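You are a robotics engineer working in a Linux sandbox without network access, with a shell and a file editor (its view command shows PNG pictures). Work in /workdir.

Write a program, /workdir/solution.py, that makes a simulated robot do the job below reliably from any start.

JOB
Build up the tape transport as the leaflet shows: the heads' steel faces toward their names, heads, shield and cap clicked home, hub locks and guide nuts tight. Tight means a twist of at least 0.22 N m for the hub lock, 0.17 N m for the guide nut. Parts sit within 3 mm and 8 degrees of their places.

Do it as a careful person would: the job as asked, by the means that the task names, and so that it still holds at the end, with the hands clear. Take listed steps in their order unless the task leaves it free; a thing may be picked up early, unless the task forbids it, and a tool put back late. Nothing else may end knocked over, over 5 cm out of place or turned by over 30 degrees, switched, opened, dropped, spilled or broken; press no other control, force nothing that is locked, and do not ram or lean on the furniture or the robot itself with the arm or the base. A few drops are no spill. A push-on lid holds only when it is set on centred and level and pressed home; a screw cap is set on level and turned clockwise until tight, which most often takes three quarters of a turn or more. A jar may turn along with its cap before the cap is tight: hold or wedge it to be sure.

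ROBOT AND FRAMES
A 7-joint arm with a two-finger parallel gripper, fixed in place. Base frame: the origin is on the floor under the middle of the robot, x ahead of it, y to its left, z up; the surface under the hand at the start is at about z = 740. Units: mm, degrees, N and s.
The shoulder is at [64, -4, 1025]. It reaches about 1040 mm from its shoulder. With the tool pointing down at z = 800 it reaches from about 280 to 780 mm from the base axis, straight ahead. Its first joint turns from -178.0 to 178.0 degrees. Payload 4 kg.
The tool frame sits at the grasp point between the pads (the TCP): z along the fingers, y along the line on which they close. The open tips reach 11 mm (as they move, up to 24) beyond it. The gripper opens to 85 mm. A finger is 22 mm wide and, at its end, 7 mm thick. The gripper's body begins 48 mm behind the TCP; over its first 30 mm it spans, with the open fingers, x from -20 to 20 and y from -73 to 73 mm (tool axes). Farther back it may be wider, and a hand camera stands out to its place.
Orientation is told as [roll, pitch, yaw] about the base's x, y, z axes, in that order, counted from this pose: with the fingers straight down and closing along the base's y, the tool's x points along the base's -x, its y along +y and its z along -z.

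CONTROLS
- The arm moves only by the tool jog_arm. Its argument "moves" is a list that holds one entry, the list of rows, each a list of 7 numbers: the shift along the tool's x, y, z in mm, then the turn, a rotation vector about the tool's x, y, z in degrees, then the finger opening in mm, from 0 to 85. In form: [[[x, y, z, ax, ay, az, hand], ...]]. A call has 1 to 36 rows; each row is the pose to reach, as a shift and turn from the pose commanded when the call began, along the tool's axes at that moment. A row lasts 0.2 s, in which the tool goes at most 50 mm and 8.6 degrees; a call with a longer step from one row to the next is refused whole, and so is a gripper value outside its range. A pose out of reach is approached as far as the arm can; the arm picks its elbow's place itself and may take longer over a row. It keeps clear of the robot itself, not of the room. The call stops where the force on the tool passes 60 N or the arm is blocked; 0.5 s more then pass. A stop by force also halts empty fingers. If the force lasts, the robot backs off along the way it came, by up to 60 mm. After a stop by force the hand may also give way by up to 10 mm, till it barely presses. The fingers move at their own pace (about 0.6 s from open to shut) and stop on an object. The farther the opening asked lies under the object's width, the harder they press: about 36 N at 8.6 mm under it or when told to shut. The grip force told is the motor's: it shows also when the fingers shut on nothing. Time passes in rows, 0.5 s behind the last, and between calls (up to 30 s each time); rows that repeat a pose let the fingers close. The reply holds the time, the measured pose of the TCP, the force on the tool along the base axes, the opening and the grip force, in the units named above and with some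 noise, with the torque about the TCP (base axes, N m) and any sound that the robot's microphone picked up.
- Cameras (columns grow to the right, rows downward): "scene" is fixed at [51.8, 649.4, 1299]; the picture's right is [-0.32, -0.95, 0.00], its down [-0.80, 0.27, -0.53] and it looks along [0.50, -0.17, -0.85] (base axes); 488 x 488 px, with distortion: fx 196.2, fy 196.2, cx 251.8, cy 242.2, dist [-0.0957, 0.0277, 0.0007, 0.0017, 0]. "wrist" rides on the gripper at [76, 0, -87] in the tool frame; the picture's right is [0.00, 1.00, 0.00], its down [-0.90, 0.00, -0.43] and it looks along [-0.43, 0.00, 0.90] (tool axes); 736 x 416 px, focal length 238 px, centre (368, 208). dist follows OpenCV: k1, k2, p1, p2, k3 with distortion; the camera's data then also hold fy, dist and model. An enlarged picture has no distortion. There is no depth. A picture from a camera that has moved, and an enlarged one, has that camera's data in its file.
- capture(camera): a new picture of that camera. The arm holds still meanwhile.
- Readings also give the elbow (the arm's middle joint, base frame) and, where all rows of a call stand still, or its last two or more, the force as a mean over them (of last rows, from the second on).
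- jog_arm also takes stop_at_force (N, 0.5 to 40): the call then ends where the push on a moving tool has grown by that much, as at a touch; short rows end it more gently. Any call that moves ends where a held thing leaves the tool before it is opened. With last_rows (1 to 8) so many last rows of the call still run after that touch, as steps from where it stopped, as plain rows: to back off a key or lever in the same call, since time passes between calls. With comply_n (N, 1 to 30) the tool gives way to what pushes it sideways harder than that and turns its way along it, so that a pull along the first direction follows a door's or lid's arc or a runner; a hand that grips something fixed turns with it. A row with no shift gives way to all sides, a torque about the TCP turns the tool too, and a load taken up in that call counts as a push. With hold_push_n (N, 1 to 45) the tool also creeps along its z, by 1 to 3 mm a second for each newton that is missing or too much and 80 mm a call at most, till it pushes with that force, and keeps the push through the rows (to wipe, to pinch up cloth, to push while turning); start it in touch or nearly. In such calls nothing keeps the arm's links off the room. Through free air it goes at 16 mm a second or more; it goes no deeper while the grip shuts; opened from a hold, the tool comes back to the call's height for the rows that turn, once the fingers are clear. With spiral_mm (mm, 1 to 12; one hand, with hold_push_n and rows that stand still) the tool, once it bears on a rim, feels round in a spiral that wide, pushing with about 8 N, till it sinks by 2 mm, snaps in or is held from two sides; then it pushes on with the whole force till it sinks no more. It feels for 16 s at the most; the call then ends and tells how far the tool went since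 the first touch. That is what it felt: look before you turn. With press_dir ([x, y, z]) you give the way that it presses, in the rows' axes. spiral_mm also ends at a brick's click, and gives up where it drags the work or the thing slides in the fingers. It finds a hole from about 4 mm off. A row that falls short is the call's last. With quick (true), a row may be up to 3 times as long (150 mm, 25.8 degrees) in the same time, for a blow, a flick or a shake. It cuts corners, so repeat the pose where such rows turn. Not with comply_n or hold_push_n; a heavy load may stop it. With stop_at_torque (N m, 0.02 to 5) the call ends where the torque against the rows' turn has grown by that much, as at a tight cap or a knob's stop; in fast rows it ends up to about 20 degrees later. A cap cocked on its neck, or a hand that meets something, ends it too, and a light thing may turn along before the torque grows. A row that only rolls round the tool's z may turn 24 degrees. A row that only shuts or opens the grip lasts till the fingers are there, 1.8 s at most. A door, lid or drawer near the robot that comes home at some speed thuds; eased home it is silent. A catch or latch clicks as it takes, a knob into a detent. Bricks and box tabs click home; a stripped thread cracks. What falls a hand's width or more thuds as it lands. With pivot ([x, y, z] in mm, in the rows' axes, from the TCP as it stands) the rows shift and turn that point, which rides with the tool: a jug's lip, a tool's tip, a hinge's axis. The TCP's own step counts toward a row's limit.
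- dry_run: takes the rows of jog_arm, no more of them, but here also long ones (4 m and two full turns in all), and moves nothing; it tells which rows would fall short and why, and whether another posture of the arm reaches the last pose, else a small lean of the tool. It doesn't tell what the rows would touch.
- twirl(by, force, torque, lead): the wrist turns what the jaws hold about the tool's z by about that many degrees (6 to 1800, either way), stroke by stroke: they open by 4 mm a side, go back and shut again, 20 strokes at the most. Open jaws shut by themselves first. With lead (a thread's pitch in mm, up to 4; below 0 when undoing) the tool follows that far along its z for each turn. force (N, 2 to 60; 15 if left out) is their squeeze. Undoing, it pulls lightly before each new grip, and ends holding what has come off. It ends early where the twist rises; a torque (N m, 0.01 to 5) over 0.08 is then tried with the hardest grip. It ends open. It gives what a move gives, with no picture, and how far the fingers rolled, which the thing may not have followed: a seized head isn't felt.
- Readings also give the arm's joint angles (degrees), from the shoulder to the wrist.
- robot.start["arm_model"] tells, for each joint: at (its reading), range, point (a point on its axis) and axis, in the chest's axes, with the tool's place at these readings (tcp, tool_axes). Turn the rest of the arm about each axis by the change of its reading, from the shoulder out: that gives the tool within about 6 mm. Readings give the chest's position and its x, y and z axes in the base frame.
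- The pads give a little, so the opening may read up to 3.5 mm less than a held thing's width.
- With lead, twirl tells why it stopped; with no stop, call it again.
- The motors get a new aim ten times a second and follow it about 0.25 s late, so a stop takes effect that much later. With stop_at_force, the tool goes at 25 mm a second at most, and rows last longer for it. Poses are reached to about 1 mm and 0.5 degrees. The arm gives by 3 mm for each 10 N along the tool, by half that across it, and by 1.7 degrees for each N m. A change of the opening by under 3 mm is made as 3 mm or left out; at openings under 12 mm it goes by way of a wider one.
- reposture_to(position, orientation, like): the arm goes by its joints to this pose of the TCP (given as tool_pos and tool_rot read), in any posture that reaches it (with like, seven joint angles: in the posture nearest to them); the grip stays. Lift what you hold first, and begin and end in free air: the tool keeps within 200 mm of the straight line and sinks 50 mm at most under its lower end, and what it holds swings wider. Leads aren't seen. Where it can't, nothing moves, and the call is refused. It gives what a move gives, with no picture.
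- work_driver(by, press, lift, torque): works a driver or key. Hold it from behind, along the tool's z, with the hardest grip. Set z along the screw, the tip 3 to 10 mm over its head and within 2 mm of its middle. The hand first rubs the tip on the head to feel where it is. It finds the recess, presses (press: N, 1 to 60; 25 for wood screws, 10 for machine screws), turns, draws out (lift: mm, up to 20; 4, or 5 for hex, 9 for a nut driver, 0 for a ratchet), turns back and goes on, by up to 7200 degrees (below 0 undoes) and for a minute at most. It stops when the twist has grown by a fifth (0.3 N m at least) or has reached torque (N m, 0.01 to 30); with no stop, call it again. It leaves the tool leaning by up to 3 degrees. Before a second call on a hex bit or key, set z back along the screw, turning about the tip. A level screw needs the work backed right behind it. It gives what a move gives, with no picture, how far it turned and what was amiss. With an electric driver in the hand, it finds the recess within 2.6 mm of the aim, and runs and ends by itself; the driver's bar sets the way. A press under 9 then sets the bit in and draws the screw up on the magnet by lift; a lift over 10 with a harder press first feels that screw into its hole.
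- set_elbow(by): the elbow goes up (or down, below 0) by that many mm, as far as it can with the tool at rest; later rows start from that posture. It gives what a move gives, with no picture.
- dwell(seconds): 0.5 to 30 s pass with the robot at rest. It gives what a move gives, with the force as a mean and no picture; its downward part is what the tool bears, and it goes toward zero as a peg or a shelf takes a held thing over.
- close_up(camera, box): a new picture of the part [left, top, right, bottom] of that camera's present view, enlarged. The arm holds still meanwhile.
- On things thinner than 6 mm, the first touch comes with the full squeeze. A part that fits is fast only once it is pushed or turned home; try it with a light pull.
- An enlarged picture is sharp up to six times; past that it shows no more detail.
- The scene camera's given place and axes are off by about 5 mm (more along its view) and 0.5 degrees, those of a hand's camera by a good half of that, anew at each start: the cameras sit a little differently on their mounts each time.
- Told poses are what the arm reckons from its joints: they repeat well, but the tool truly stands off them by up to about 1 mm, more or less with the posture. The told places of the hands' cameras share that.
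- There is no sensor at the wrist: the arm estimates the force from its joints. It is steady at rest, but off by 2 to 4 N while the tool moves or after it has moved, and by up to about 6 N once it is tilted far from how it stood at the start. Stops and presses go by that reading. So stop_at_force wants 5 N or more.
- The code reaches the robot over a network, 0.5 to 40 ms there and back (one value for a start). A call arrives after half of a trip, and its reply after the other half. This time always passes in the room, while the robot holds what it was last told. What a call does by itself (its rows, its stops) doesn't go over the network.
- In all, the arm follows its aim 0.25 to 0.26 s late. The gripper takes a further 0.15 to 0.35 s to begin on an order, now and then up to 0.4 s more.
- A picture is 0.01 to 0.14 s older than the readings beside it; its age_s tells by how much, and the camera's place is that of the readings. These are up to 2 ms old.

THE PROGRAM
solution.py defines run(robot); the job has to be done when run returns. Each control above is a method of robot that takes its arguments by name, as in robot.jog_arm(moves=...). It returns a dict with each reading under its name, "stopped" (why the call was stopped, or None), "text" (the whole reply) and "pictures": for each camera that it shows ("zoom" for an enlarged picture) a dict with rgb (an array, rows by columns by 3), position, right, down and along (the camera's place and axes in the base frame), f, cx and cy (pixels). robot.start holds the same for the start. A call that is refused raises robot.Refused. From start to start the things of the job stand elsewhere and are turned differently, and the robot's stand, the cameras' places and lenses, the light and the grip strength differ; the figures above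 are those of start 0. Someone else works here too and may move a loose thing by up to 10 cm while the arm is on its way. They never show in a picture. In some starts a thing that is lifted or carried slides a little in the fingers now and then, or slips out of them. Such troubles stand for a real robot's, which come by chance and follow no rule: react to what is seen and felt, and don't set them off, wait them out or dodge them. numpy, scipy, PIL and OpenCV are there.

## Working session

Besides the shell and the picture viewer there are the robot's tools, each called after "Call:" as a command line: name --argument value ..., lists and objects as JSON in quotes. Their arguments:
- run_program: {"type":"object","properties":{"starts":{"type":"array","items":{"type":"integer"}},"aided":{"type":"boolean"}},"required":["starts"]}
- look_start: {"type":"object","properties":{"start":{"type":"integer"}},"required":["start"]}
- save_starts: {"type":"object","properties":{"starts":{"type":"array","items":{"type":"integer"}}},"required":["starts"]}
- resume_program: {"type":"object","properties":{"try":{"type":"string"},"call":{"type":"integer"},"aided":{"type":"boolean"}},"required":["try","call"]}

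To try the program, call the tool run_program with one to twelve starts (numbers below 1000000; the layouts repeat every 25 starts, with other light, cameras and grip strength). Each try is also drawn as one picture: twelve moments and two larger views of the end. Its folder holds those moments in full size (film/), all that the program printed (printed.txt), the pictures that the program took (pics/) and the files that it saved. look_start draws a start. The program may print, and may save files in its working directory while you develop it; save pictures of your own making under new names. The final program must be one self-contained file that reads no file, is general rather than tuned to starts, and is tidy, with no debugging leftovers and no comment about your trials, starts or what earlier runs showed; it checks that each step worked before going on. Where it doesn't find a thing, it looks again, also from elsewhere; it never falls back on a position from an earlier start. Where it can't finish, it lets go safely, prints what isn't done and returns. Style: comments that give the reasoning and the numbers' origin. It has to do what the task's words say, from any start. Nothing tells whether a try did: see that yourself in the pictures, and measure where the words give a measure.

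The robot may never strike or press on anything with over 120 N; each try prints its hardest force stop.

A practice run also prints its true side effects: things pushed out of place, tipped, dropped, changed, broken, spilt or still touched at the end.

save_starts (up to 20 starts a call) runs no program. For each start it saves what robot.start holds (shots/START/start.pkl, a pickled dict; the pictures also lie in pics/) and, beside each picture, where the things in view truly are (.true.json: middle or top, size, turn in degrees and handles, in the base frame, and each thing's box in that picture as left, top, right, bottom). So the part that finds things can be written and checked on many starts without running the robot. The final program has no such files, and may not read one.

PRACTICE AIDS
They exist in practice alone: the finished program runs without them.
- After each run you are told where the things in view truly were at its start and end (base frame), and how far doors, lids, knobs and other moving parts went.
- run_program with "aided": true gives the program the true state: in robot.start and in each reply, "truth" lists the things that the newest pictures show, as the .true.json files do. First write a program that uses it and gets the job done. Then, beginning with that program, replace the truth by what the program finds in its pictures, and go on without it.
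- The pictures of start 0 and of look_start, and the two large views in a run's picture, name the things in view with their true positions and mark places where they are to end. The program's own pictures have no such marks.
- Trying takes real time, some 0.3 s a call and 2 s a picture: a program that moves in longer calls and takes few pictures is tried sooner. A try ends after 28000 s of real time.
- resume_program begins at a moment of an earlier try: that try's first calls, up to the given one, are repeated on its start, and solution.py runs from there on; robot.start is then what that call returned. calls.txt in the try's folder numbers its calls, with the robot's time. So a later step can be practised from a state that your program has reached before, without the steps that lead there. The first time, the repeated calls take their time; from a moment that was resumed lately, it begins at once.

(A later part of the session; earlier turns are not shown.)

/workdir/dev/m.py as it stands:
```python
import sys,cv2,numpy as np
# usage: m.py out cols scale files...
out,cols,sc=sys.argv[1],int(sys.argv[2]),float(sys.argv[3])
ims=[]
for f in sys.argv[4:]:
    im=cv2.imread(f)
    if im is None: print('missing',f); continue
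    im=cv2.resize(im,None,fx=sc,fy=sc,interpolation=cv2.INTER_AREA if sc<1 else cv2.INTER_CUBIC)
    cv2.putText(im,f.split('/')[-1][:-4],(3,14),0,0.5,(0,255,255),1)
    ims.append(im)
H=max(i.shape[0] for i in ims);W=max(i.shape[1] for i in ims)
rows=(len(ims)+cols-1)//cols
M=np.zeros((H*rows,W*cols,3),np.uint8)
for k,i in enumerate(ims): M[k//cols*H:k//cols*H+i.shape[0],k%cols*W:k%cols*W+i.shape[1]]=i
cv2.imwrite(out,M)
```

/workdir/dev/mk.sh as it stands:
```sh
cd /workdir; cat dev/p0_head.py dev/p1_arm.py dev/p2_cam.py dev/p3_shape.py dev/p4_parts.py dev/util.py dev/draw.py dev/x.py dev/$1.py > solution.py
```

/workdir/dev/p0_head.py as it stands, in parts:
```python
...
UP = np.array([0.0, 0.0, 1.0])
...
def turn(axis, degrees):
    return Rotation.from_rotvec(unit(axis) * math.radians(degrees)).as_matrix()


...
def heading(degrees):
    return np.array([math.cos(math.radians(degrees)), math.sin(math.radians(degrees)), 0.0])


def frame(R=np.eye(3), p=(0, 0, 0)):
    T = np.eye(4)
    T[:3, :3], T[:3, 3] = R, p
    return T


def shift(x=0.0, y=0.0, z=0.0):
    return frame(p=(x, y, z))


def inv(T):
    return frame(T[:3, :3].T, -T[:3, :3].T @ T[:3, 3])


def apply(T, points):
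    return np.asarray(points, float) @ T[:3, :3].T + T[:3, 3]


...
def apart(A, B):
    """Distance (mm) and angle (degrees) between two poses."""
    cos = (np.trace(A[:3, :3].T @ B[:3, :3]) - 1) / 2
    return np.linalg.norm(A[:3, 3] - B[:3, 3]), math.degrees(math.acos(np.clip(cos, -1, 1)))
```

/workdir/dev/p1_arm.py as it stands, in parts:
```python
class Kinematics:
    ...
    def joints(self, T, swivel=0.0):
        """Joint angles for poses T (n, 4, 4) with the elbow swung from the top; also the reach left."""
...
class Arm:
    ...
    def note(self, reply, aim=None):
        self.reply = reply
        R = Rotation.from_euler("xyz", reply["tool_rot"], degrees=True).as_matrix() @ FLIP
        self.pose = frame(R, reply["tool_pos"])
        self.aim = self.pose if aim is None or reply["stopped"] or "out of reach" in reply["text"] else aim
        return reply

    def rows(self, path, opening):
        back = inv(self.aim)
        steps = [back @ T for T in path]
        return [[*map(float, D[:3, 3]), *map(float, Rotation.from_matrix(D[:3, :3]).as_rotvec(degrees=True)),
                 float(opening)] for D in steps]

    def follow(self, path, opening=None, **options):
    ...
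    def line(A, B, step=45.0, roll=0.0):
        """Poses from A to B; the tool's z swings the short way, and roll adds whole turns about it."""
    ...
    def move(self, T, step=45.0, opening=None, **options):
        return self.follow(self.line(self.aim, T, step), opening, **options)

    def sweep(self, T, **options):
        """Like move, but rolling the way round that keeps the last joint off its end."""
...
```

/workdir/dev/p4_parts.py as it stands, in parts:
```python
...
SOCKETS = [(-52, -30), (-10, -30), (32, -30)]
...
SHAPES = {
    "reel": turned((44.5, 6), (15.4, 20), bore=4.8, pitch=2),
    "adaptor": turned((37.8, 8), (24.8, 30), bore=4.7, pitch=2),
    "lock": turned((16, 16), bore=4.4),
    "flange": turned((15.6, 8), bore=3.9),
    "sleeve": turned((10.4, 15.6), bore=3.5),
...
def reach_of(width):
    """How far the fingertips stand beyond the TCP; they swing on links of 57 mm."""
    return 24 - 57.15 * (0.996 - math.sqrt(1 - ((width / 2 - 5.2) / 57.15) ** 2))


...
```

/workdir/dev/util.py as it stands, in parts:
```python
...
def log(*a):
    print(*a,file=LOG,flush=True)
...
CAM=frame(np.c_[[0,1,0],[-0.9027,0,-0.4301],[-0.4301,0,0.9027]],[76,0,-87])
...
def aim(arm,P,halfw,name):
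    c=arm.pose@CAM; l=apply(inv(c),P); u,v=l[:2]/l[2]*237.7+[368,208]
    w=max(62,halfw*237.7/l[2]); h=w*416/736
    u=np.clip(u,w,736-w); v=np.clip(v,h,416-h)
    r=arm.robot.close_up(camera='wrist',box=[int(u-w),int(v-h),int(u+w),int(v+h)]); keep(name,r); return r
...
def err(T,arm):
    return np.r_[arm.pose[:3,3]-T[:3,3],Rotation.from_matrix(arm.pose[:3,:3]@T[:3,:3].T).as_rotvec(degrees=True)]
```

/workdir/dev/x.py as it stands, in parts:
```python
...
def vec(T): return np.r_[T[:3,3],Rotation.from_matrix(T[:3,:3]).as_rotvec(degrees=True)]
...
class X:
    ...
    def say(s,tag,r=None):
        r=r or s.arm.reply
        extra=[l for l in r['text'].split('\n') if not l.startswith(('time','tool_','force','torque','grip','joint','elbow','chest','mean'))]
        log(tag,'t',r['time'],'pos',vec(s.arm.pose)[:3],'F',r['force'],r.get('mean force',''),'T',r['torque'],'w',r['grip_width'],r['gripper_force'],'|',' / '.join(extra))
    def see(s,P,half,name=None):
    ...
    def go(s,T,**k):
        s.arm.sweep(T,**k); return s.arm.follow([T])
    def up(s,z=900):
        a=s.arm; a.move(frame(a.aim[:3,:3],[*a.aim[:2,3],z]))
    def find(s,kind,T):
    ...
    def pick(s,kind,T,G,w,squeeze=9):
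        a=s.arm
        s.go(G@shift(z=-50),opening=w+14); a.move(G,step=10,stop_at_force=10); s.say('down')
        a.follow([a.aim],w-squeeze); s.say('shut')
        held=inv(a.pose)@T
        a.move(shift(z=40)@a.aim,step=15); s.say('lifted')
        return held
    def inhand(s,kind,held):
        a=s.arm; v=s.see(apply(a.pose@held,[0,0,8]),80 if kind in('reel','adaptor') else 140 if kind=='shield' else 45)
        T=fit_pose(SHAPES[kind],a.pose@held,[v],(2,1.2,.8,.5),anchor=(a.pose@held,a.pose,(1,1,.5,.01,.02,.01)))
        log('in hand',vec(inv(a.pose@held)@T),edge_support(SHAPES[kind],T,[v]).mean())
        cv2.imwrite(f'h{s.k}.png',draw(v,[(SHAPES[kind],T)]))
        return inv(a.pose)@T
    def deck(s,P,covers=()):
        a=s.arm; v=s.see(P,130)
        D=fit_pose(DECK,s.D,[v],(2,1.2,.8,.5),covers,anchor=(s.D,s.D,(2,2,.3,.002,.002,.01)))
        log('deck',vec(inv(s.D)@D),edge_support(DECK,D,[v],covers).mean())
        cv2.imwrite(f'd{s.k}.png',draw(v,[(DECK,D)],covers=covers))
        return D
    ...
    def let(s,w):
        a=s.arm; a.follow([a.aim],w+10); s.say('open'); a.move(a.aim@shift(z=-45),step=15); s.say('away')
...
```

```bash
cd /workdir && d=$(ls -d runs/* | tail -1); cut -c1-330 $d/log.txt | sed 's/; the commanded pose.*//'
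```

```text
start t 147.7 pos [540.5 385.5 862.1] F [0.0, -2.0, -0.3] [0.21, -2.25, -0.25] T [0.46, -0.05, 0.16] w 45.6 0.1 | fingers rolled: 900.0 / strokes: 6
twirl q7 -14.9 t 199.0 pos [540.7 385.5 861.1] F [1.0, -0.9, -0.3] [0.95, -0.86, -0.33] T [0.31, 0.04, 0.25] w 45.6 0.1 | fingers rolled: 361.0 / strokes: 5 / stopped: the twist at the wrist rose to the torque asked for
shut t 200.6 pos [540.7 385.5 861.2] F [1.2, -0.4, -0.4] [0.99, -0.9, -0.13] T [0.25, -0.1, 0.27] w 30.4 35.7 | 
still t 201.7 pos [540.7 385.5 861.2] F [1.3, -0.9, -0.3] [0.93, -0.9, -0.05] T [0.35, -0.01, 0.21] w 30.4 35.8 | 
roll 20 {'stop_at_torque': 0.1} did [0.  0.7] q7 -15.5 t 202.6 pos [540.7 385.5 861.2] F [0.9, -1.1, 0.2]  T [0.18, 0.12, -0.03] w 30.4 36.2 | stopped in row 2: the torque grew by the amount asked
  still t 203.7 pos [540.7 385.5 861.2] F [1.4, -0.9, -0.8] [1.23, -0.68, -0.59] T [0.26, 0.11, -0.04] w 30.4 35.9 | 
  open t 205.8 pos [540.7 385.5 861.2] F [1.3, -0.8, -0.8] [1.36, -0.79, -0.78] T [0.28, 0.09, 0.17] w 42.4 0.0 | 
roll 20 {'stop_at_torque': 0.2} did [0.01 0.7 ] q7 -15.5 t 208.4 pos [540.7 385.6 861.3] F [1.7, -1.4, -0.9]  T [0.17, 0.23, 0.07] w 30.4 36.0 | stopped in row 2: the torque grew by the amount asked
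  still t 209.6 pos [540.7 385.6 861.3] F [1.2, -1.8, -0.1] [1.41, -1.47, -0.67] T [0.28, 0.33, 0.02] w 30.4 36.8 | 
  open t 211.6 pos [540.8 385.6 861.3] F [1.5, -1.6, -0.9] [1.48, -1.52, -0.91] T [0.27, 0.2, 0.2] w 42.4 0.1 | 
roll 20 {'stop_at_torque': 0.3} did [0.  0.7] q7 -15.6 t 214.3 pos [540.8 385.6 861.4] F [1.3, -0.4, -0.3]  T [0.13, 0.02, -0.04] w 30.4 36.2 | stopped in row 3: the torque grew by the amount asked
  still t 215.4 pos [540.8 385.6 861.4] F [1.0, -0.5, -0.3] [1.1, -0.66, -0.1] T [0.21, 0.18, -0.09] w 30.4 36.3 | 
  open t 217.3 pos [540.8 385.7 861.4] F [1.2, -0.7, -0.3] [1.2, -0.71, -0.31] T [0.2, 0.16, 0.08] w 42.4 0.0 | 
roll 20 {'stop_at_torque': 0.4} did [0.09 2.19] q7 -17.5 t 220.7 pos [540.7 385.6 861.4] F [0.9, -0.2, -0.2]  T [0.23, 0.21, 0.0] w 30.4 36.1 | stopped in row 4: the torque grew by the amount asked
  still t 221.8 pos [540.7 385.6 861.4] F [0.7, -0.6, 0.6] [1.02, -0.15, -0.04] T [0.14, 0.29, 0.05] w 30.4 36.5 | 
  open t 223.6 pos [540.7 385.7 861.5] F [1.2, -0.2, -0.3] [1.2, -0.26, -0.31] T [0.17, 0.18, 0.15] w 42.4 0.0 | 
roll 20 {'stop_at_torque': 0.5} did [0.01 9.38] q7 -25.4 t 230.6 pos [540.8 385.6 861.5] F [2.5, 2.0, 0.1]  T [-0.03, 0.14, 0.17] w 30.8 36.3 | stopped in row 11: the torque grew by the amount asked
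  still t 231.8 pos [540.8 385.6 861.5] F [2.4, 1.9, 0.1] [2.15, 1.69, 0.43] T [0.08, 0.14, 0.26] w 30.8 36.0 | 
  open t 233.8 pos [540.8 385.6 861.5] F [2.3, 1.2, 0.2] [2.3, 1.23, 0.14] T [0.01, 0.23, 0.2] w 41.6 0.1 | 
roll 20 {'stop_at_torque': 0.7} did [-0.15 19.17] q7 -42.0 t 242.7 pos [539.9 385.7 861.6] F [1.8, 0.7, 0.6]  T [0.16, -0.04, 0.56] w 32.0 37.1 | 
  still t 243.9 pos [539.9 385.7 861.6] F [0.3, 0.0, 1.7] [1.18, 0.66, 1.11] T [0.23, 0.01, 0.14] w 32.0 36.7 | 
  open t 245.9 pos [540.9 385.8 861.4] F [1.2, 0.9, 0.6] [1.18, 0.92, 0.65] T [0.0, 0.03, -0.08] w 41.6 0.1 | 
roll 20 {'stop_at_torque': 1.0} did [-0.65 19.71] q7 -59.6 t 252.9 pos [539.9 385.9 862.1] F [0.5, -0.5, 0.5]  T [0.38, 0.07, 0.08] w 31.2 34.9 | 
  still t 254.0 pos [539.9 385.9 862.1] F [1.4, 0.1, 0.5] [0.83, -0.18, 0.65] T [0.16, 0.09, 0.14] w 31.2 35.2 | 
  open t 256.1 pos [540.9 385.3 861.8] F [1.2, -0.6, -1.5] [1.12, -0.61, -1.56] T [0.14, 0.09, 0.03] w 42.0 0.1 | 
roll 20 {'stop_at_torque': 1.5} did [-0.12 19.14] q7 -76.5 t 262.5 pos [540.5 385.4 862. ] F [1.9, 0.2, 1.3]  T [0.01, 0.12, 0.36] w 32.0 36.6 | 
  still t 263.6 pos [540.5 385.5 862. ] F [1.4, -0.3, 1.8] [2.11, 0.34, 1.79] T [0.06, 0.1, 0.27] w 32.0 36.8 | 
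  open t 265.6 pos [540.6 385.5 862. ] F [2.5, -0.5, 1.6] [2.49, -0.56, 1.63] T [0.08, 0.4, 0.03] w 42.0 0.0 | 
```

```bash
cd /workdir && cat > dev/e3.py <<'EOF'
def curve(x,w,steps,tag):
    a=x.arm; a.follow([a.aim],w); p=a.pose.copy(); out=[]
    for d in steps:
        a.follow([a.aim@frame(turn(UP,d))]); t=[a.reply['torque'][2]]+[a.follow([a.aim])['torque'][2] for i in range(5)]
        out.append((vec(inv(p)@a.pose)[5],np.mean(t),a.reply['grip_width']))
    log(tag); log(np.array(out).T)
def run(robot):
    x=X(robot); a=x.arm
    curve(x,44,[1]*6+[-1]*6,'open')
    curve(x,0,[0.7]*8+[1.5]*10,'shut')
    a.follow([a.aim],44)
    a.note(robot.twirl(by=360,force=30,torque=1.0,lead=0)); x.say('twirl')
    curve(x,0,[-0.7]*8+[-1.5]*10,'undo')
    a.follow([a.aim],44)
    a.move(a.aim@shift(z=-60))
    rng=np.random.default_rng(0); base=a.aim.copy()
    for i in range(8):
        T=shift(*(rng.uniform(-60,60,2)-[60,60]),20)@base@frame(turn(UP,rng.uniform(-40,40))); a.sweep(T); e=[err(T,a)]
        a.follow([T]); e.append(err(T,a))
        a.follow([T]*5); e.append(err(T,a))
        for dz in (-6,-12,-18):
            T2=shift(z=dz)@T; a.move(T2,step=3); e.append(err(T2,a))
        log(np.array(e)[:,[0,1,2,3,4]].T.round(1).tolist())
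EOF
sh dev/mk.sh e3
```

```text
(no output)
```

Call:
resume_program --try "runs/014_start3" --call 71

```text
start 3: the program ran to its end; ended at 485 s after 343 calls; force stops 0; side effects: none; picture: runs/016_start3/film.png
truly, at the start (base frame, mm): transport deck middle [424.0, 410.0, 794.0], turned -45.0 degrees; reel table middle [327.0, 670.0, 758.0], turned 44.0 degrees; hub adaptor middle [220.0, 802.0, 763.0], turned 73.0 degrees; guide flange middle [233.0, 532.0, 752.0], turned -96.0 degrees; guide flange middle [213.0, 631.0, 752.0], turned -45.0 degrees; guide sleeve middle [197.0, 565.0, 756.0], turned -45.0 degrees; reel table middle [672.0, 297.0, 758.0], turned -45.0 degrees; hub adaptor middle [743.0, 190.0, 763.0], turned 62.0 degrees; guide flange middle [593.0, 218.0, 752.0], turned -166.0 degrees; guide flange middle [848.0, 228.0, 748.0], turned 59.0 degrees; guide sleeve middle [617.0, 142.0, 756.0], turned 90.0 degrees; pinch roller middle [665.0, 108.0, 756.0], turned -118.0 degrees; hub lock middle [261.0, 726.0, 756.0], turned 34.0 degrees; guide nut middle [41.0, 643.0, 754.0], turned 28.0 degrees; hub lock middle [774.0, 52.0, 748.0], turned 5.0 degrees; guide nut middle [834.0, 149.0, 746.0], turned 105.0 degrees
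truly, at the end (base frame, mm): transport deck middle [424.0, 410.0, 794.0], turned -45.0 degrees; reel table middle [327.0, 670.0, 758.0], turned 44.0 degrees; hub adaptor middle [221.0, 802.0, 763.0], turned 73.0 degrees; guide flange middle [233.0, 532.0, 752.0], turned -96.0 degrees; guide flange middle [213.0, 631.0, 752.0], turned -45.0 degrees; guide sleeve middle [197.0, 565.0, 756.0], turned -45.0 degrees; reel table middle [542.0, 386.0, 801.0], turned -39.0 degrees; hub adaptor middle [542.0, 386.0, 812.0], turned 79.0 degrees; guide flange middle [592.0, 218.0, 752.0], turned -166.0 degrees; guide flange middle [848.0, 229.0, 744.0], turned 59.0 degrees; guide sleeve middle [617.0, 142.0, 756.0], turned 90.0 degrees; pinch roller middle [665.0, 108.0, 756.0], turned -118.0 degrees; hub lock middle [262.0, 726.0, 756.0], turned 34.0 degrees; guide nut middle [41.0, 644.0, 754.0], turned 28.0 degrees; hub lock middle [542.0, 386.0, 835.0], turned -172.0 degrees; guide nut middle [834.0, 149.0, 746.0], turned 105.0 degrees
```

```bash
cd /workdir && d=$(ls -d runs/* | tail -1); cut -c1-330 $d/log.txt | sed 's/; the commanded pose.*//'
```

```text
open
[[ 0.9   1.89  2.89  3.89  4.88  5.89  4.88  3.89  2.89  1.89  0.9  -0.1 ]
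 [-0.03  0.07  0.11  0.26  0.19  0.07 -0.09  0.1   0.11  0.13  0.06 -0.11]
 [45.6  45.6  45.6  45.6  45.6  45.6  45.6  45.6  45.6  45.6  45.6  45.6 ]]
shut
[[ 0.3   1.2   1.99  2.39  3.19  4.    4.79  5.19  6.69  8.18  9.68 11.27 12.47 14.18 15.68 17.07 18.67 20.16]
 [ 0.04  0.12  0.25  0.24  0.28  0.37  0.39  0.38  0.27  0.47  0.53  0.48  0.54  0.35  0.43  0.39  0.32  0.37]
 [30.4  30.4  30.4  30.4  30.4  30.4  30.4  30.4  30.4  30.4  30.4  30.8  30.8  30.8  30.8  30.8  30.8  30.8 ]]
twirl t 349.8 pos [541.4 385.5 867.8] F [-0.8, 0.7, -0.2] [-0.16, 0.39, 1.07] T [0.05, -0.09, 0.07] w 0.0 29.3 | fingers rolled: 41.0 / strokes: 1 / stopped: the grip shut on nothing
undo
[[ -0.5   -1.4   -2.19  -2.69  -3.59  -4.09  -4.99  -5.48  -6.98  -8.48 -10.17 -11.57 -13.07 -14.56 -16.06 -17.55 -18.95 -20.64]
 [  0.06   0.07   0.07   0.07   0.17   0.16   0.08   0.01   0.04   0.09   0.07   0.1    0.07   0.01  -0.05   0.05  -0.06  -0.02]
 [  0.     0.     0.     0.     0.     0.     0.     0.     0.     0.     0.     0.     0.     0.     0.     0.     0.     0.  ]]
[[0.2, 0.4, 0.4, 0.1, 0.0, 0.2], [-0.3, 0.1, 0.1, 0.1, 0.0, 0.2], [-0.3, -0.5, -0.5, -0.7, -0.6, -0.3], [0.1, 0.0, 0.0, 0.0, 0.0, 0.0], [-0.2, -0.1, -0.1, -0.1, -0.1, -0.1]]
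[[-0.0, -0.3, -0.3, -0.0, -0.4, -0.1], [0.5, -0.0, -0.0, 0.1, 0.1, 0.4], [-0.4, -0.3, -0.3, -0.7, -0.2, -0.3], [-0.0, -0.0, -0.0, -0.0, -0.0, -0.0], [0.0, 0.0, 0.0, 0.0, 0.0, 0.0]]
[[0.4, 0.3, 0.2, 0.1, 0.4, 0.3], [0.7, 0.3, 0.3, 0.1, 0.4, 0.3], [-0.4, -0.2, -0.2, -0.7, -0.3, -0.2], [0.1, 0.2, 0.2, 0.1, 0.2, 0.1], [0.2, 0.1, 0.1, 0.2, 0.1, 0.2]]
[[0.3, -0.1, -0.1, -0.0, 0.1, -0.2], [0.1, 0.1, 0.1, 0.1, 0.4, 0.5], [-0.3, -0.0, -0.0, -0.2, -0.4, -0.8], [0.1, 0.1, 0.1, 0.1, 0.1, 0.1], [-0.0, -0.1, -0.1, -0.0, -0.1, -0.1]]
[[0.2, 0.4, 0.4, -0.0, -0.0, 0.2], [-0.1, 0.2, 0.1, 0.5, 0.2, 0.7], [-0.6, -0.4, -0.5, -0.8, -0.6, -0.3], [0.2, 0.1, 0.1, 0.1, 0.1, 0.1], [-0.1, -0.1, -0.1, -0.1, -0.1, -0.1]]
[[-0.5, -0.2, -0.2, -0.1, -0.3, -0.0], [0.2, -0.2, -0.2, 0.4, 0.2, 0.7], [-0.4, -0.4, -0.5, -0.7, -1.3, 0.1], [-0.2, -0.0, -0.0, -0.0, -0.1, -0.0], [-0.2, -0.1, -0.1, -0.1, 0.0, -0.1]]
[[0.1, 0.2, 0.2, 0.2, 0.3, 0.0], [0.5, 0.7, 0.7, 0.8, 0.9, 0.6], [-0.3, -0.7, -0.6, -0.6, -0.7, -0.4], [0.2, 0.1, 0.1, 0.1, 0.1, 0.1], [0.1, -0.0, -0.0, 0.1, 0.1, 0.1]]
[[0.2, 0.3, 0.3, 0.3, -0.0, 0.3], [0.3, 0.5, 0.5, 0.5, 0.5, 0.6], [-0.4, -0.3, -0.4, -0.4, -0.5, -0.8], [-0.1, 0.0, 0.0, 0.0, -0.1, 0.0], [-0.1, 0.0, 0.0, 0.0, -0.0, 0.0]]
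```

```bash
cd /workdir
cat > dev/e4.py <<'EOF'
def settle(x,want,where,goal):
    a=x.arm
    for i in range(4):
        e=want[:3,3]-a.pose[:3,3]; e[2]=0
        log('   e',e[:2])
        if np.linalg.norm(e)<0.35: break
        a.follow([frame(p=0.6*e+[0,0,0.8*(-1)**i])@a.aim])
def run(robot):
    x=X(robot); a=x.arm
    a.move(frame(a.pose[:3,:3],[*a.pose[:2,3],1060]))
    for T,xy in ((frame(Rotation.from_rotvec([-20.64,-89.6,-20.69],degrees=True).as_matrix(),[97.13,656.49,758.57]),SOCKETS[0]),):
        T=x.find('head',T)
        al=55; s,c=math.sin(math.radians(al)),math.cos(math.radians(al))
        z=np.array([-c,0,-s]); xx=np.array([s,0,-c]); g=frame(np.c_[xx,np.cross(z,xx),z],[0.5,-1,9])@shift(z=-reach_of(24))
        x.up(900); x.go(frame((T@g)[:3,:3],[*(T@g)[:2,3],900]),opening=38)
        held=x.pick('head',T,T@g,24,squeeze=15)
        x.up(900); held=x.inhand('head',held)
        goal=lambda D,h:D@shift(*xy,h)@inv(held)
        x.go(goal(x.D,100)); x.say('over'); x.go(goal(x.D,30)); held=x.inhand('head',held)
        D=x.deck(apply(x.D,[*xy,10]),[(SHAPES['head'],a.pose@held)])
        where=lambda:vec(inv(D)@a.pose@held)
        a.move(goal(D,18),step=4); settle(x,goal(D,18),where,0); log(where()); x.see((a.pose@held)[:3,3],50,'above')
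        a.move(shift(z=-12)@a.aim,step=2,stop_at_force=8); x.say('in'); log(where()); x.see((a.pose@held)[:3,3],50,'in')
        for i in range(12):
            a.follow([shift(z=-1)@a.aim]); x.say('push'); log(where())
            if a.reply['force'][2]>35: break
        x.see((a.pose@held)[:3,3],50,'pushed')
        a.move(shift(z=a.reply['force'][2]*0.25)@a.aim); x.say('relax')
        x.let(24); x.see(apply(D,[*xy,15]),50,'end')
EOF
sh dev/mk.sh e4
```

```text
(no output)
```

Call:
run_program --starts '[3]' --aided true

```text
start 3: the program crashed; ended at 13 s after 11 calls; force stops 0; side effects: none; picture: runs/017_start3/film.png
truly, at the start (base frame, mm): transport deck middle [424.0, 410.0, 794.0], turned -45.0 degrees; reel table middle [327.0, 670.0, 758.0], turned 44.0 degrees; hub adaptor middle [220.0, 802.0, 763.0], turned 73.0 degrees; guide flange middle [233.0, 532.0, 752.0], turned -96.0 degrees; guide flange middle [213.0, 631.0, 752.0], turned -45.0 degrees; guide sleeve middle [197.0, 565.0, 756.0], turned -45.0 degrees; reel table middle [672.0, 297.0, 758.0], turned -45.0 degrees; hub adaptor middle [743.0, 190.0, 763.0], turned 62.0 degrees; guide flange middle [593.0, 218.0, 752.0], turned -166.0 degrees; guide flange middle [848.0, 228.0, 748.0], turned 59.0 degrees; guide sleeve middle [617.0, 142.0, 756.0], turned 90.0 degrees; pinch roller middle [665.0, 108.0, 756.0], turned -118.0 degrees; hub lock middle [261.0, 726.0, 756.0], turned 34.0 degrees; guide nut middle [41.0, 643.0, 754.0], turned 28.0 degrees; hub lock middle [774.0, 52.0, 748.0], turned 5.0 degrees; guide nut middle [834.0, 149.0, 746.0], turned 105.0 degrees
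truly, at the end (base frame, mm): transport deck middle [424.0, 410.0, 794.0], turned -45.0 degrees; reel table middle [327.0, 670.0, 758.0], turned 44.0 degrees; hub adaptor middle [220.0, 802.0, 763.0], turned 73.0 degrees; guide flange middle [233.0, 532.0, 752.0], turned -96.0 degrees; guide flange middle [213.0, 631.0, 752.0], turned -45.0 degrees; guide sleeve middle [197.0, 565.0, 756.0], turned -45.0 degrees; reel table middle [672.0, 297.0, 758.0], turned -45.0 degrees; hub adaptor middle [743.0, 190.0, 763.0], turned 62.0 degrees; guide flange middle [593.0, 218.0, 752.0], turned -166.0 degrees; guide flange middle [848.0, 228.0, 748.0], turned 59.0 degrees; guide sleeve middle [617.0, 142.0, 756.0], turned 90.0 degrees; pinch roller middle [665.0, 108.0, 756.0], turned -118.0 degrees; hub lock middle [261.0, 726.0, 756.0], turned 34.0 degrees; guide nut middle [41.0, 643.0, 754.0], turned 28.0 degrees; hub lock middle [774.0, 52.0, 748.0], turned 5.0 degrees; guide nut middle [834.0, 149.0, 746.0], turned 105.0 degrees
Traceback (most recent call last):
  File "solution.py", line 595, in run
    x.up(900); x.go(frame((T@g)[:3,:3],[*(T@g)[:2,3],900]),opening=38)
               ~~~~^^^^^^^^^^^^^^^^^^^^^^^^^^^^^^^^^^^^^^^^^^^^^^^^^^^
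  File "solution.py", line 523, in go
    s.arm.sweep(T,**k); return s.arm.follow([T])
                               ~~~~~~~~~~~~^^^^^
  File "solution.py", line 136, in follow
    self.note(self.robot.jog_arm(moves=[self.rows(part, self.opening)], **options), part[-1])
              ~~~~~~~~~~~~~~~~~~^^^^^^^^^^^^^^^^^^^^^^^^^^^^^^^^^^^^^^^^^^^^^^^^^^
Refused: row 1 steps farther than a row can; nothing moved
```

```bash
cd /workdir && d=$(ls -d runs/* | tail -1); cut -c1-330 $d/log.txt | sed 's/; the commanded pose.*//'; python dev/m.py view/a.png 3 0.8 $d/h4.png $d/d5.png $d/above.png $d/in.png $d/pushed.png $d/end.png
```

```text
head [ 97.14 655.84 758.16 -20.64 -88.11 -22.07] 0.6098158908597736
missing runs/017_start3/h4.png
missing runs/017_start3/d5.png
missing runs/017_start3/above.png
missing runs/017_start3/in.png
missing runs/017_start3/pushed.png
missing runs/017_start3/end.png[ WARN:0@0.007] global loadsave.cpp:275 findDecoder imread_('runs/017_start3/h4.png'): can't open/read file: check file path/integrity
[ WARN:0@0.007] global loadsave.cpp:275 findDecoder imread_('runs/017_start3/d5.png'): can't open/read file: check file path/integrity
[ WARN:0@0.007] global loadsave.cpp:275 findDecoder imread_('runs/017_start3/above.png'): can't open/read file: check file path/integrity
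[ WARN:0@0.007] global loadsave.cpp:275 findDecoder imread_('runs/017_start3/in.png'): can't open/read file: check file path/integrity
[ WARN:0@0.007] global loadsave.cpp:275 findDecoder imread_('runs/017_start3/pushed.png'): can't open/read file: check file path/integrity
[ WARN:0@0.007] global loadsave.cpp:275 findDecoder imread_('runs/017_start3/end.png'): can't open/read file: check file path/integrity
Traceback (most recent call last):
  File "/workdir/dev/m.py", line 11, in <module>
    H=max(i.shape[0] for i in ims);W=max(i.shape[1] for i in ims)
ValueError: max() iterable argument is empty
```

View /workdir/view/a.png

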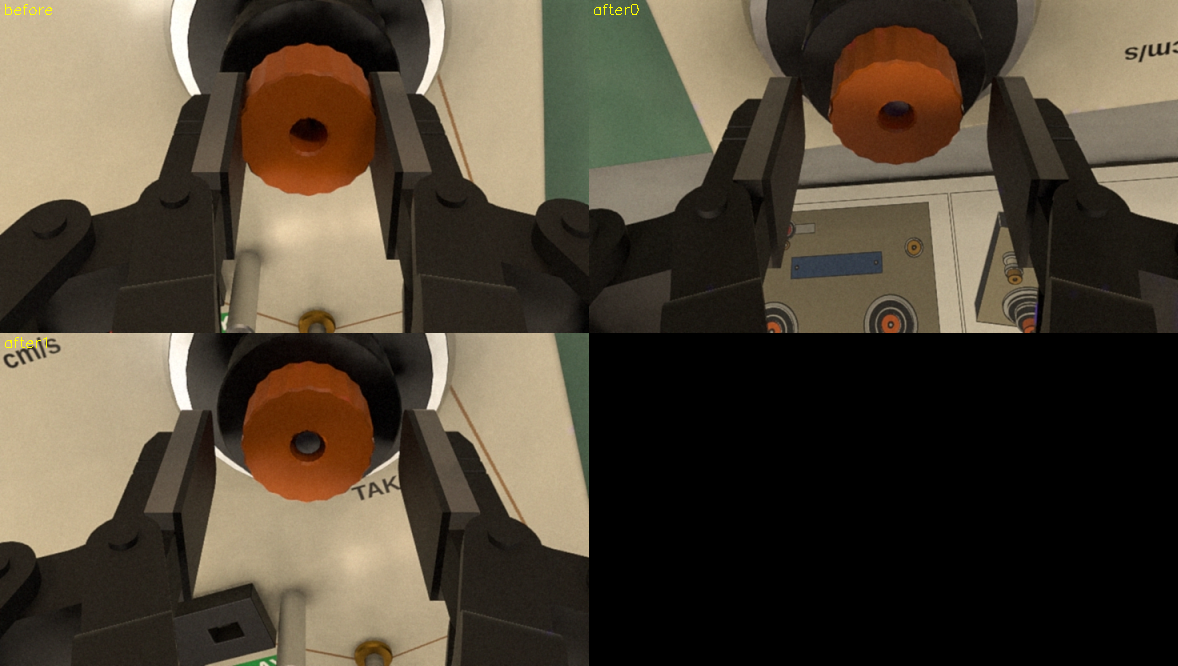

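```bash
cd /workdir && cat > dev/e3.py <<'EOF'
def run(robot):
    x=X(robot); a=x.arm
    x.say('start'); log(a.reply['joint angles'],a.kin.joints(a.pose[None]))
    T=frame(Rotation.from_rotvec([-20.64,-88.11,-22.07],degrees=True).as_matrix(),[97.14,655.84,758.16])
    al=55; s,c=math.sin(math.radians(al)),math.cos(math.radians(al))
    z=np.array([-c,0,-s]); xx=np.array([s,0,-c]); g=frame(np.c_[xx,np.cross(z,xx),z],[0.5,-1,9])@shift(z=-reach_of(24))
    G=frame((T@g)[:3,:3],[*(T@g)[:2,3],900]); log(G)
    path=a.line(a.aim,G); log(np.c_[a.kin.joints(np.array(path))])
    log(robot.dry_run(moves=[a.rows(path,38)])['text'])
    for P in path:
        a.follow([P]); log(a.reply['joint angles'],apart(a.pose,P))
        if apart(a.pose,P)[0]>3: x.say('short'); break
EOF
sh dev/mk.sh e3; cat runs/017_start3/calls.txt | tail -4
```

```text
7 10.1 s jog_arm
8 10.1 s close_up
9 11.0 s jog_arm
10 12.8 s jog_arm
```

Call:
resume_program --try "runs/017_start3" --call 9

```text
start 3: the program crashed; ended at 16 s after 8 calls; force stops 0; side effects: none; picture: runs/018_start3/film.png
truly, at the start (base frame, mm): transport deck middle [424.0, 410.0, 794.0], turned -45.0 degrees; reel table middle [327.0, 670.0, 758.0], turned 44.0 degrees; hub adaptor middle [220.0, 802.0, 763.0], turned 73.0 degrees; guide flange middle [233.0, 532.0, 752.0], turned -96.0 degrees; guide flange middle [213.0, 631.0, 752.0], turned -45.0 degrees; guide sleeve middle [197.0, 565.0, 756.0], turned -45.0 degrees; reel table middle [672.0, 297.0, 758.0], turned -45.0 degrees; hub adaptor middle [743.0, 190.0, 763.0], turned 62.0 degrees; guide flange middle [593.0, 218.0, 752.0], turned -166.0 degrees; guide flange middle [848.0, 228.0, 748.0], turned 59.0 degrees; guide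 sleeve middle [617.0, 142.0, 756.0], turned 90.0 degrees; pinch roller middle [665.0, 108.0, 756.0], turned -118.0 degrees; hub lock middle [261.0, 726.0, 756.0], turned 34.0 degrees; guide nut middle [41.0, 643.0, 754.0], turned 28.0 degrees; hub lock middle [774.0, 52.0, 748.0], turned 5.0 degrees; guide nut middle [834.0, 149.0, 746.0], turned 105.0 degrees
truly, at the end (base frame, mm): transport deck middle [424.0, 410.0, 794.0], turned -45.0 degrees; reel table middle [327.0, 670.0, 758.0], turned 44.0 degrees; hub adaptor middle [220.0, 802.0, 763.0], turned 73.0 degrees; guide flange middle [233.0, 532.0, 752.0], turned -96.0 degrees; guide flange middle [213.0, 631.0, 752.0], turned -45.0 degrees; guide sleeve middle [197.0, 565.0, 756.0], turned -45.0 degrees; reel table middle [672.0, 297.0, 758.0], turned -45.0 degrees; hub adaptor middle [743.0, 190.0, 763.0], turned 62.0 degrees; guide flange middle [593.0, 218.0, 752.0], turned -166.0 degrees; guide flange middle [848.0, 228.0, 748.0], turned 59.0 degrees; guide sleeve middle [617.0, 142.0, 756.0], turned 90.0 degrees; pinch roller middle [665.0, 108.0, 756.0], turned -118.0 degrees; hub lock middle [261.0, 726.0, 756.0], turned 34.0 degrees; guide nut middle [41.0, 643.0, 754.0], turned 28.0 degrees; hub lock middle [774.0, 52.0, 748.0], turned 5.0 degrees; guide nut middle [834.0, 149.0, 746.0], turned 105.0 degrees
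Traceback (most recent call last):
  File "solution.py", line 591, in run
    a.follow([P]); log(a.reply['joint angles'],apart(a.pose,P))
    ~~~~~~~~^^^^^
  File "solution.py", line 136, in follow
    self.note(self.robot.jog_arm(moves=[self.rows(part, self.opening)], **options), part[-1])
              ~~~~~~~~~~~~~~~~~~^^^^^^^^^^^^^^^^^^^^^^^^^^^^^^^^^^^^^^^^^^^^^^^^^^
Refused: row 1 steps farther than a row can; nothing moved
```

```bash
cd /workdir && d=$(ls -d runs/* | tail -1); cut -c1-400 $d/log.txt | sed 's/; the commanded pose.*//'
```

```text
start t 11.0 pos [116.8 665.2 899.4] F [4.3, 1.1, -0.9]  T [-0.12, 0.45, 0.26] w 85.2 0.1 | 
[82.9, 56.3, -2.0, 42.9, -1.5, 79.4, -42.1] (array([[ 83.67,  56.23,   0.  ,  42.98,  -3.17,  79.48, -41.45]]), array([50.01]))
[[  0.51  -0.46   0.73  71.29]
 [ -0.28  -0.89  -0.37 667.78]
 [  0.82  -0.02  -0.58 900.  ]
 [  0.     0.     0.     1.  ]]
[[  85.91   58.01    0.     39.09    1.07   83.19  -49.7    41.44]
 [  88.08   60.24    0.     34.53    5.12   87.44  -57.41   32.42]
 [  90.18   63.02   -0.     29.05    9.02   92.34  -64.49   23.  ]
 [  92.19   66.61   -0.     22.04   12.87   98.14  -70.79   13.28]
 [  94.09   72.07    0.     10.99   16.98  106.11  -75.67    3.31]
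 [  95.9    77.56    0.      0.19   21.57  113.72  -79.47   -6.82]
 [  97.59   78.54   -0.      0.19   25.45  115.45  -85.06  -17.05]
 [  99.17   79.62   -0.      0.19   29.3   117.18  -90.5   -27.3 ]
 [ 100.63   80.79    0.      0.19   33.11  118.91  -95.78  -37.49]
 [ 101.98   82.03    0.      0.19   36.9   120.62 -100.89  -47.57]
 [ 103.22   83.34   -0.      0.19   40.68  122.32 -105.84  -57.47]
 [ 104.35   84.7    -0.      0.19   44.48  123.99 -110.62  -67.12]
 [ 105.36   86.12    0.      0.19   48.31  125.62 -115.22  -76.47]]
would fall short: row 6, 7, 8, 9, 10, 11, 12, 13 (row 6: joint 4 at its end (1 is at the shoulder); short by 2.0 mm and 4.0 degrees; no clear posture reaches the last pose from here; it does with the tool turned by [15.0, -8.0, 24.0] degrees about the base axes)
[86.0, 58.0, 1.1, 38.9, 0.0, 83.2, -49.3] (np.float64(0.7931214053069144), 0.2617495028013762)
[89.1, 60.0, 4.0, 34.8, 1.7, 87.2, -55.9] (np.float64(0.9498845964989973), 0.24507604938116834)
[91.6, 62.9, 6.7, 29.3, 3.2, 92.1, -62.5] (np.float64(0.9398915422209615), 0.23470407434945514)
[93.8, 66.7, 9.4, 21.7, 4.7, 98.2, -68.8] (np.float64(1.371688121822021), 0.17260995394164605)
[95.0, 71.9, 11.8, 11.1, 5.9, 106.0, -74.2] (np.float64(0.9260268560936751), 0.10357333961201738)
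[95.1, 75.6, 14.0, 2.8, 5.4, 111.3, -76.1] (np.float64(2.4667141195971065), 4.110350887608118)
```

```bash
cd /workdir && python - <<'EOF'
s=open('dev/e4.py').read()
s=s.replace("""        T=x.find('head',T)
""","""        T=x.find('head',T)
        gs=[frame(np.c_[[0,0,k],[0,k*1.0,0],[-1,0,0]],[-8,-1,11])@shift(z=-reach_of(24)) for k in(1,-1)]
        g=min(gs,key=lambda g:abs(a.kin.joints((T@g)[None])[0][0,6])); log(np.linalg.det(g[:3,:3]))
        held=x.pick('head',T,T@g,24); x.up(900)
        P=apply(x.D,[0,75,10]); o=heading(math.degrees(math.atan2(P[1],P[0]))+20)
        T=frame(np.c_[UP,np.cross(-o,UP),-o],P)
        x.go(shift(z=100)@T@inv(held)); a.move(shift(z=10)@T@inv(held)); a.move(shift(z=-2)@T@inv(held),step=2,stop_at_force=6); x.say('set'); x.let(24)
        T=x.find('head',T)
""")
open('dev/e4.py','w').write(s)
EOF
sh dev/mk.sh e4
```

```text
(no output)
```

Call:
run_program --starts '[3]' --aided true

```text
start 3: the program crashed; ended at 66 s after 40 calls; force stops 0; side effects: tr erase is still touched; picture: runs/019_start3/film.png
truly, at the start (base frame, mm): transport deck middle [424.0, 410.0, 794.0], turned -45.0 degrees; reel table middle [327.0, 670.0, 758.0], turned 44.0 degrees; hub adaptor middle [220.0, 802.0, 763.0], turned 73.0 degrees; guide flange middle [233.0, 532.0, 752.0], turned -96.0 degrees; guide flange middle [213.0, 631.0, 752.0], turned -45.0 degrees; guide sleeve middle [197.0, 565.0, 756.0], turned -45.0 degrees; reel table middle [672.0, 297.0, 758.0], turned -45.0 degrees; hub adaptor middle [743.0, 190.0, 763.0], turned 62.0 degrees; guide flange middle [593.0, 218.0, 752.0], turned -166.0 degrees; guide flange middle [848.0, 228.0, 748.0], turned 59.0 degrees; guide sleeve middle [617.0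, 142.0, 756.0], turned 90.0 degrees; pinch roller middle [665.0, 108.0, 756.0], turned -118.0 degrees; hub lock middle [261.0, 726.0, 756.0], turned 34.0 degrees; guide nut middle [41.0, 643.0, 754.0], turned 28.0 degrees; hub lock middle [774.0, 52.0, 748.0], turned 5.0 degrees; guide nut middle [834.0, 149.0, 746.0], turned 105.0 degrees
truly, at the end (base frame, mm): transport deck middle [424.0, 410.0, 794.0], turned -45.0 degrees; reel table middle [327.0, 670.0, 758.0], turned 44.0 degrees; hub adaptor middle [220.0, 802.0, 763.0], turned 73.0 degrees; guide flange middle [233.0, 532.0, 752.0], turned -96.0 degrees; guide flange middle [213.0, 631.0, 752.0], turned -45.0 degrees; guide sleeve middle [197.0, 565.0, 756.0], turned -45.0 degrees; reel table middle [672.0, 297.0, 758.0], turned -45.0 degrees; hub adaptor middle [743.0, 190.0, 763.0], turned 62.0 degrees; guide flange middle [848.0, 228.0, 748.0], turned 59.0 degrees; guide sleeve middle [617.0, 142.0, 756.0], turned 90.0 degrees; pinch roller middle [665.0, 108.0, 756.0], turned -118.0 degrees; hub lock middle [261.0, 726.0, 756.0], turned 34.0 degrees; guide nut middle [41.0, 643.0, 754.0], turned 28.0 degrees; hub lock middle [774.0, 52.0, 748.0], turned 5.0 degrees; guide nut middle [834.0, 149.0, 746.0], turned 105.0 degrees; black erase head middle [450.0, 449.0, 885.0], turned -9.0 degrees
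Traceback (most recent call last):
  File "solution.py", line 606, in run
    x.go(goal(x.D,100)); x.say('over'); x.go(goal(x.D,30)); held=x.inhand('head',held)
    ~~~~^^^^^^^^^^^^^^^
  File "solution.py", line 523, in go
    s.arm.sweep(T,**k); return s.arm.follow([T])
                               ~~~~~~~~~~~~^^^^^
  File "solution.py", line 136, in follow
    self.note(self.robot.jog_arm(moves=[self.rows(part, self.opening)], **options), part[-1])
              ~~~~~~~~~~~~~~~~~~^^^^^^^^^^^^^^^^^^^^^^^^^^^^^^^^^^^^^^^^^^^^^^^^^^
Refused: row 1 steps farther than a row can; nothing moved
```

```bash
cd /workdir && d=$(ls -d runs/* | tail -1); cut -c1-330 $d/log.txt | sed 's/; the commanded pose.*//'; rm view/a.png; python dev/m.py view/a.png 3 0.8 $d/h6.png $d/d7.png $d/above.png $d/in.png $d/pushed.png $d/end.png
```

```text
head [ 97.54 655.88 758.44 -20.79 -88.55 -21.96] 0.6120132418017874
1.0
down t 17.1 pos [ 86.9 659.6 774.4] F [1.4, 0.3, -0.7]  T [0.02, 0.19, 0.29] w 38.4 0.0 | 
shut t 18.9 pos [ 86.8 659.6 774.3] F [1.4, 0.3, -0.5] [1.37, 0.38, -0.51] T [0.02, 0.17, 0.3] w 23.6 36.0 | 
lifted t 20.0 pos [ 87.  659.5 814.5] F [2.2, 0.6, -1.3]  T [0.15, 0.26, 0.08] w 23.6 36.6 | 
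set t 32.3 pos [474.1 453.6 814.2] F [1.7, -0.5, 1.3]  T [0.38, 0.32, 0.29] w 23.2 35.9 | 
open t 33.4 pos [474.  453.3 812.5] F [2.6, -0.7, 0.0] [2.21, -0.97, 0.48] T [0.14, 0.48, 0.17] w 34.0 0.0 | 
away t 34.5 pos [473.8 452.9 858. ] F [2.7, 0.1, -2.1]  T [-0.02, 0.37, 0.14] w 34.0 0.1 | 
head [478.63 464.36 798.59  51.04 -81.81  50.37] 0.6733227730377455
down t 60.7 pos [466.1 436.4 813.1] F [0.4, 1.8, -0.7]  T [-0.04, 0.04, -0.07] w 38.4 0.1 | stopped in row 5: the force on the tool changed by as much as was asked
shut t 62.0 pos [466.1 436.4 813.1] F [0.5, 1.8, -1.0] [0.43, 1.8, -0.8] T [-0.02, 0.04, -0.07] w 23.6 36.9 | 
lifted t 63.2 pos [465.9 436.6 852.9] F [-1.1, 1.3, 0.8]  T [-0.21, -0.03, -0.28] w 23.6 36.7 | 
in hand [-1.96 -0.28  0.59 -0.07  4.51 -0.74] 0.8204369566054374
missing runs/019_start3/h6.png
missing runs/019_start3/d7.png
missing runs/019_start3/above.png
missing runs/019_start3/in.png
missing runs/019_start3/pushed.png
missing runs/019_start3/end.png[ WARN:0@0.007] global loadsave.cpp:275 findDecoder imread_('runs/019_start3/h6.png'): can't open/read file: check file path/integrity
[ WARN:0@0.007] global loadsave.cpp:275 findDecoder imread_('runs/019_start3/d7.png'): can't open/read file: check file path/integrity
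[ WARN:0@0.007] global loadsave.cpp:275 findDecoder imread_('runs/019_start3/above.png'): can't open/read file: check file path/integrity
[ WARN:0@0.007] global loadsave.cpp:275 findDecoder imread_('runs/019_start3/in.png'): can't open/read file: check file path/integrity
[ WARN:0@0.007] global loadsave.cpp:275 findDecoder imread_('runs/019_start3/pushed.png'): can't open/read file: check file path/integrity
[ WARN:0@0.007] global loadsave.cpp:275 findDecoder imread_('runs/019_start3/end.png'): can't open/read file: check file path/integrity
Traceback (most recent call last):
  File "/workdir/dev/m.py", line 11, in <module>
    H=max(i.shape[0] for i in ims);W=max(i.shape[1] for i in ims)
ValueError: max() iterable argument is empty
```

View /workdir/view/a.png

```text
The path /workdir/view/a.png does not exist. Please provide a valid path.
```

```bash
cd /workdir && python dev/m.py view/a.png 3 0.85 runs/010_start0/s1.png runs/010_start1/s0.png runs/010_start2/s4.png runs/010_start4/s5.png runs/010_start5/s1.png runs/010_start6/s4.png runs/010_start7/s4.png runs/010_start8/s0.png runs/010_start10/s5.png runs/010_start11/s0.png runs/010_start12/s4.png runs/010_start14/s1.png
```

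```text
(no output)
```

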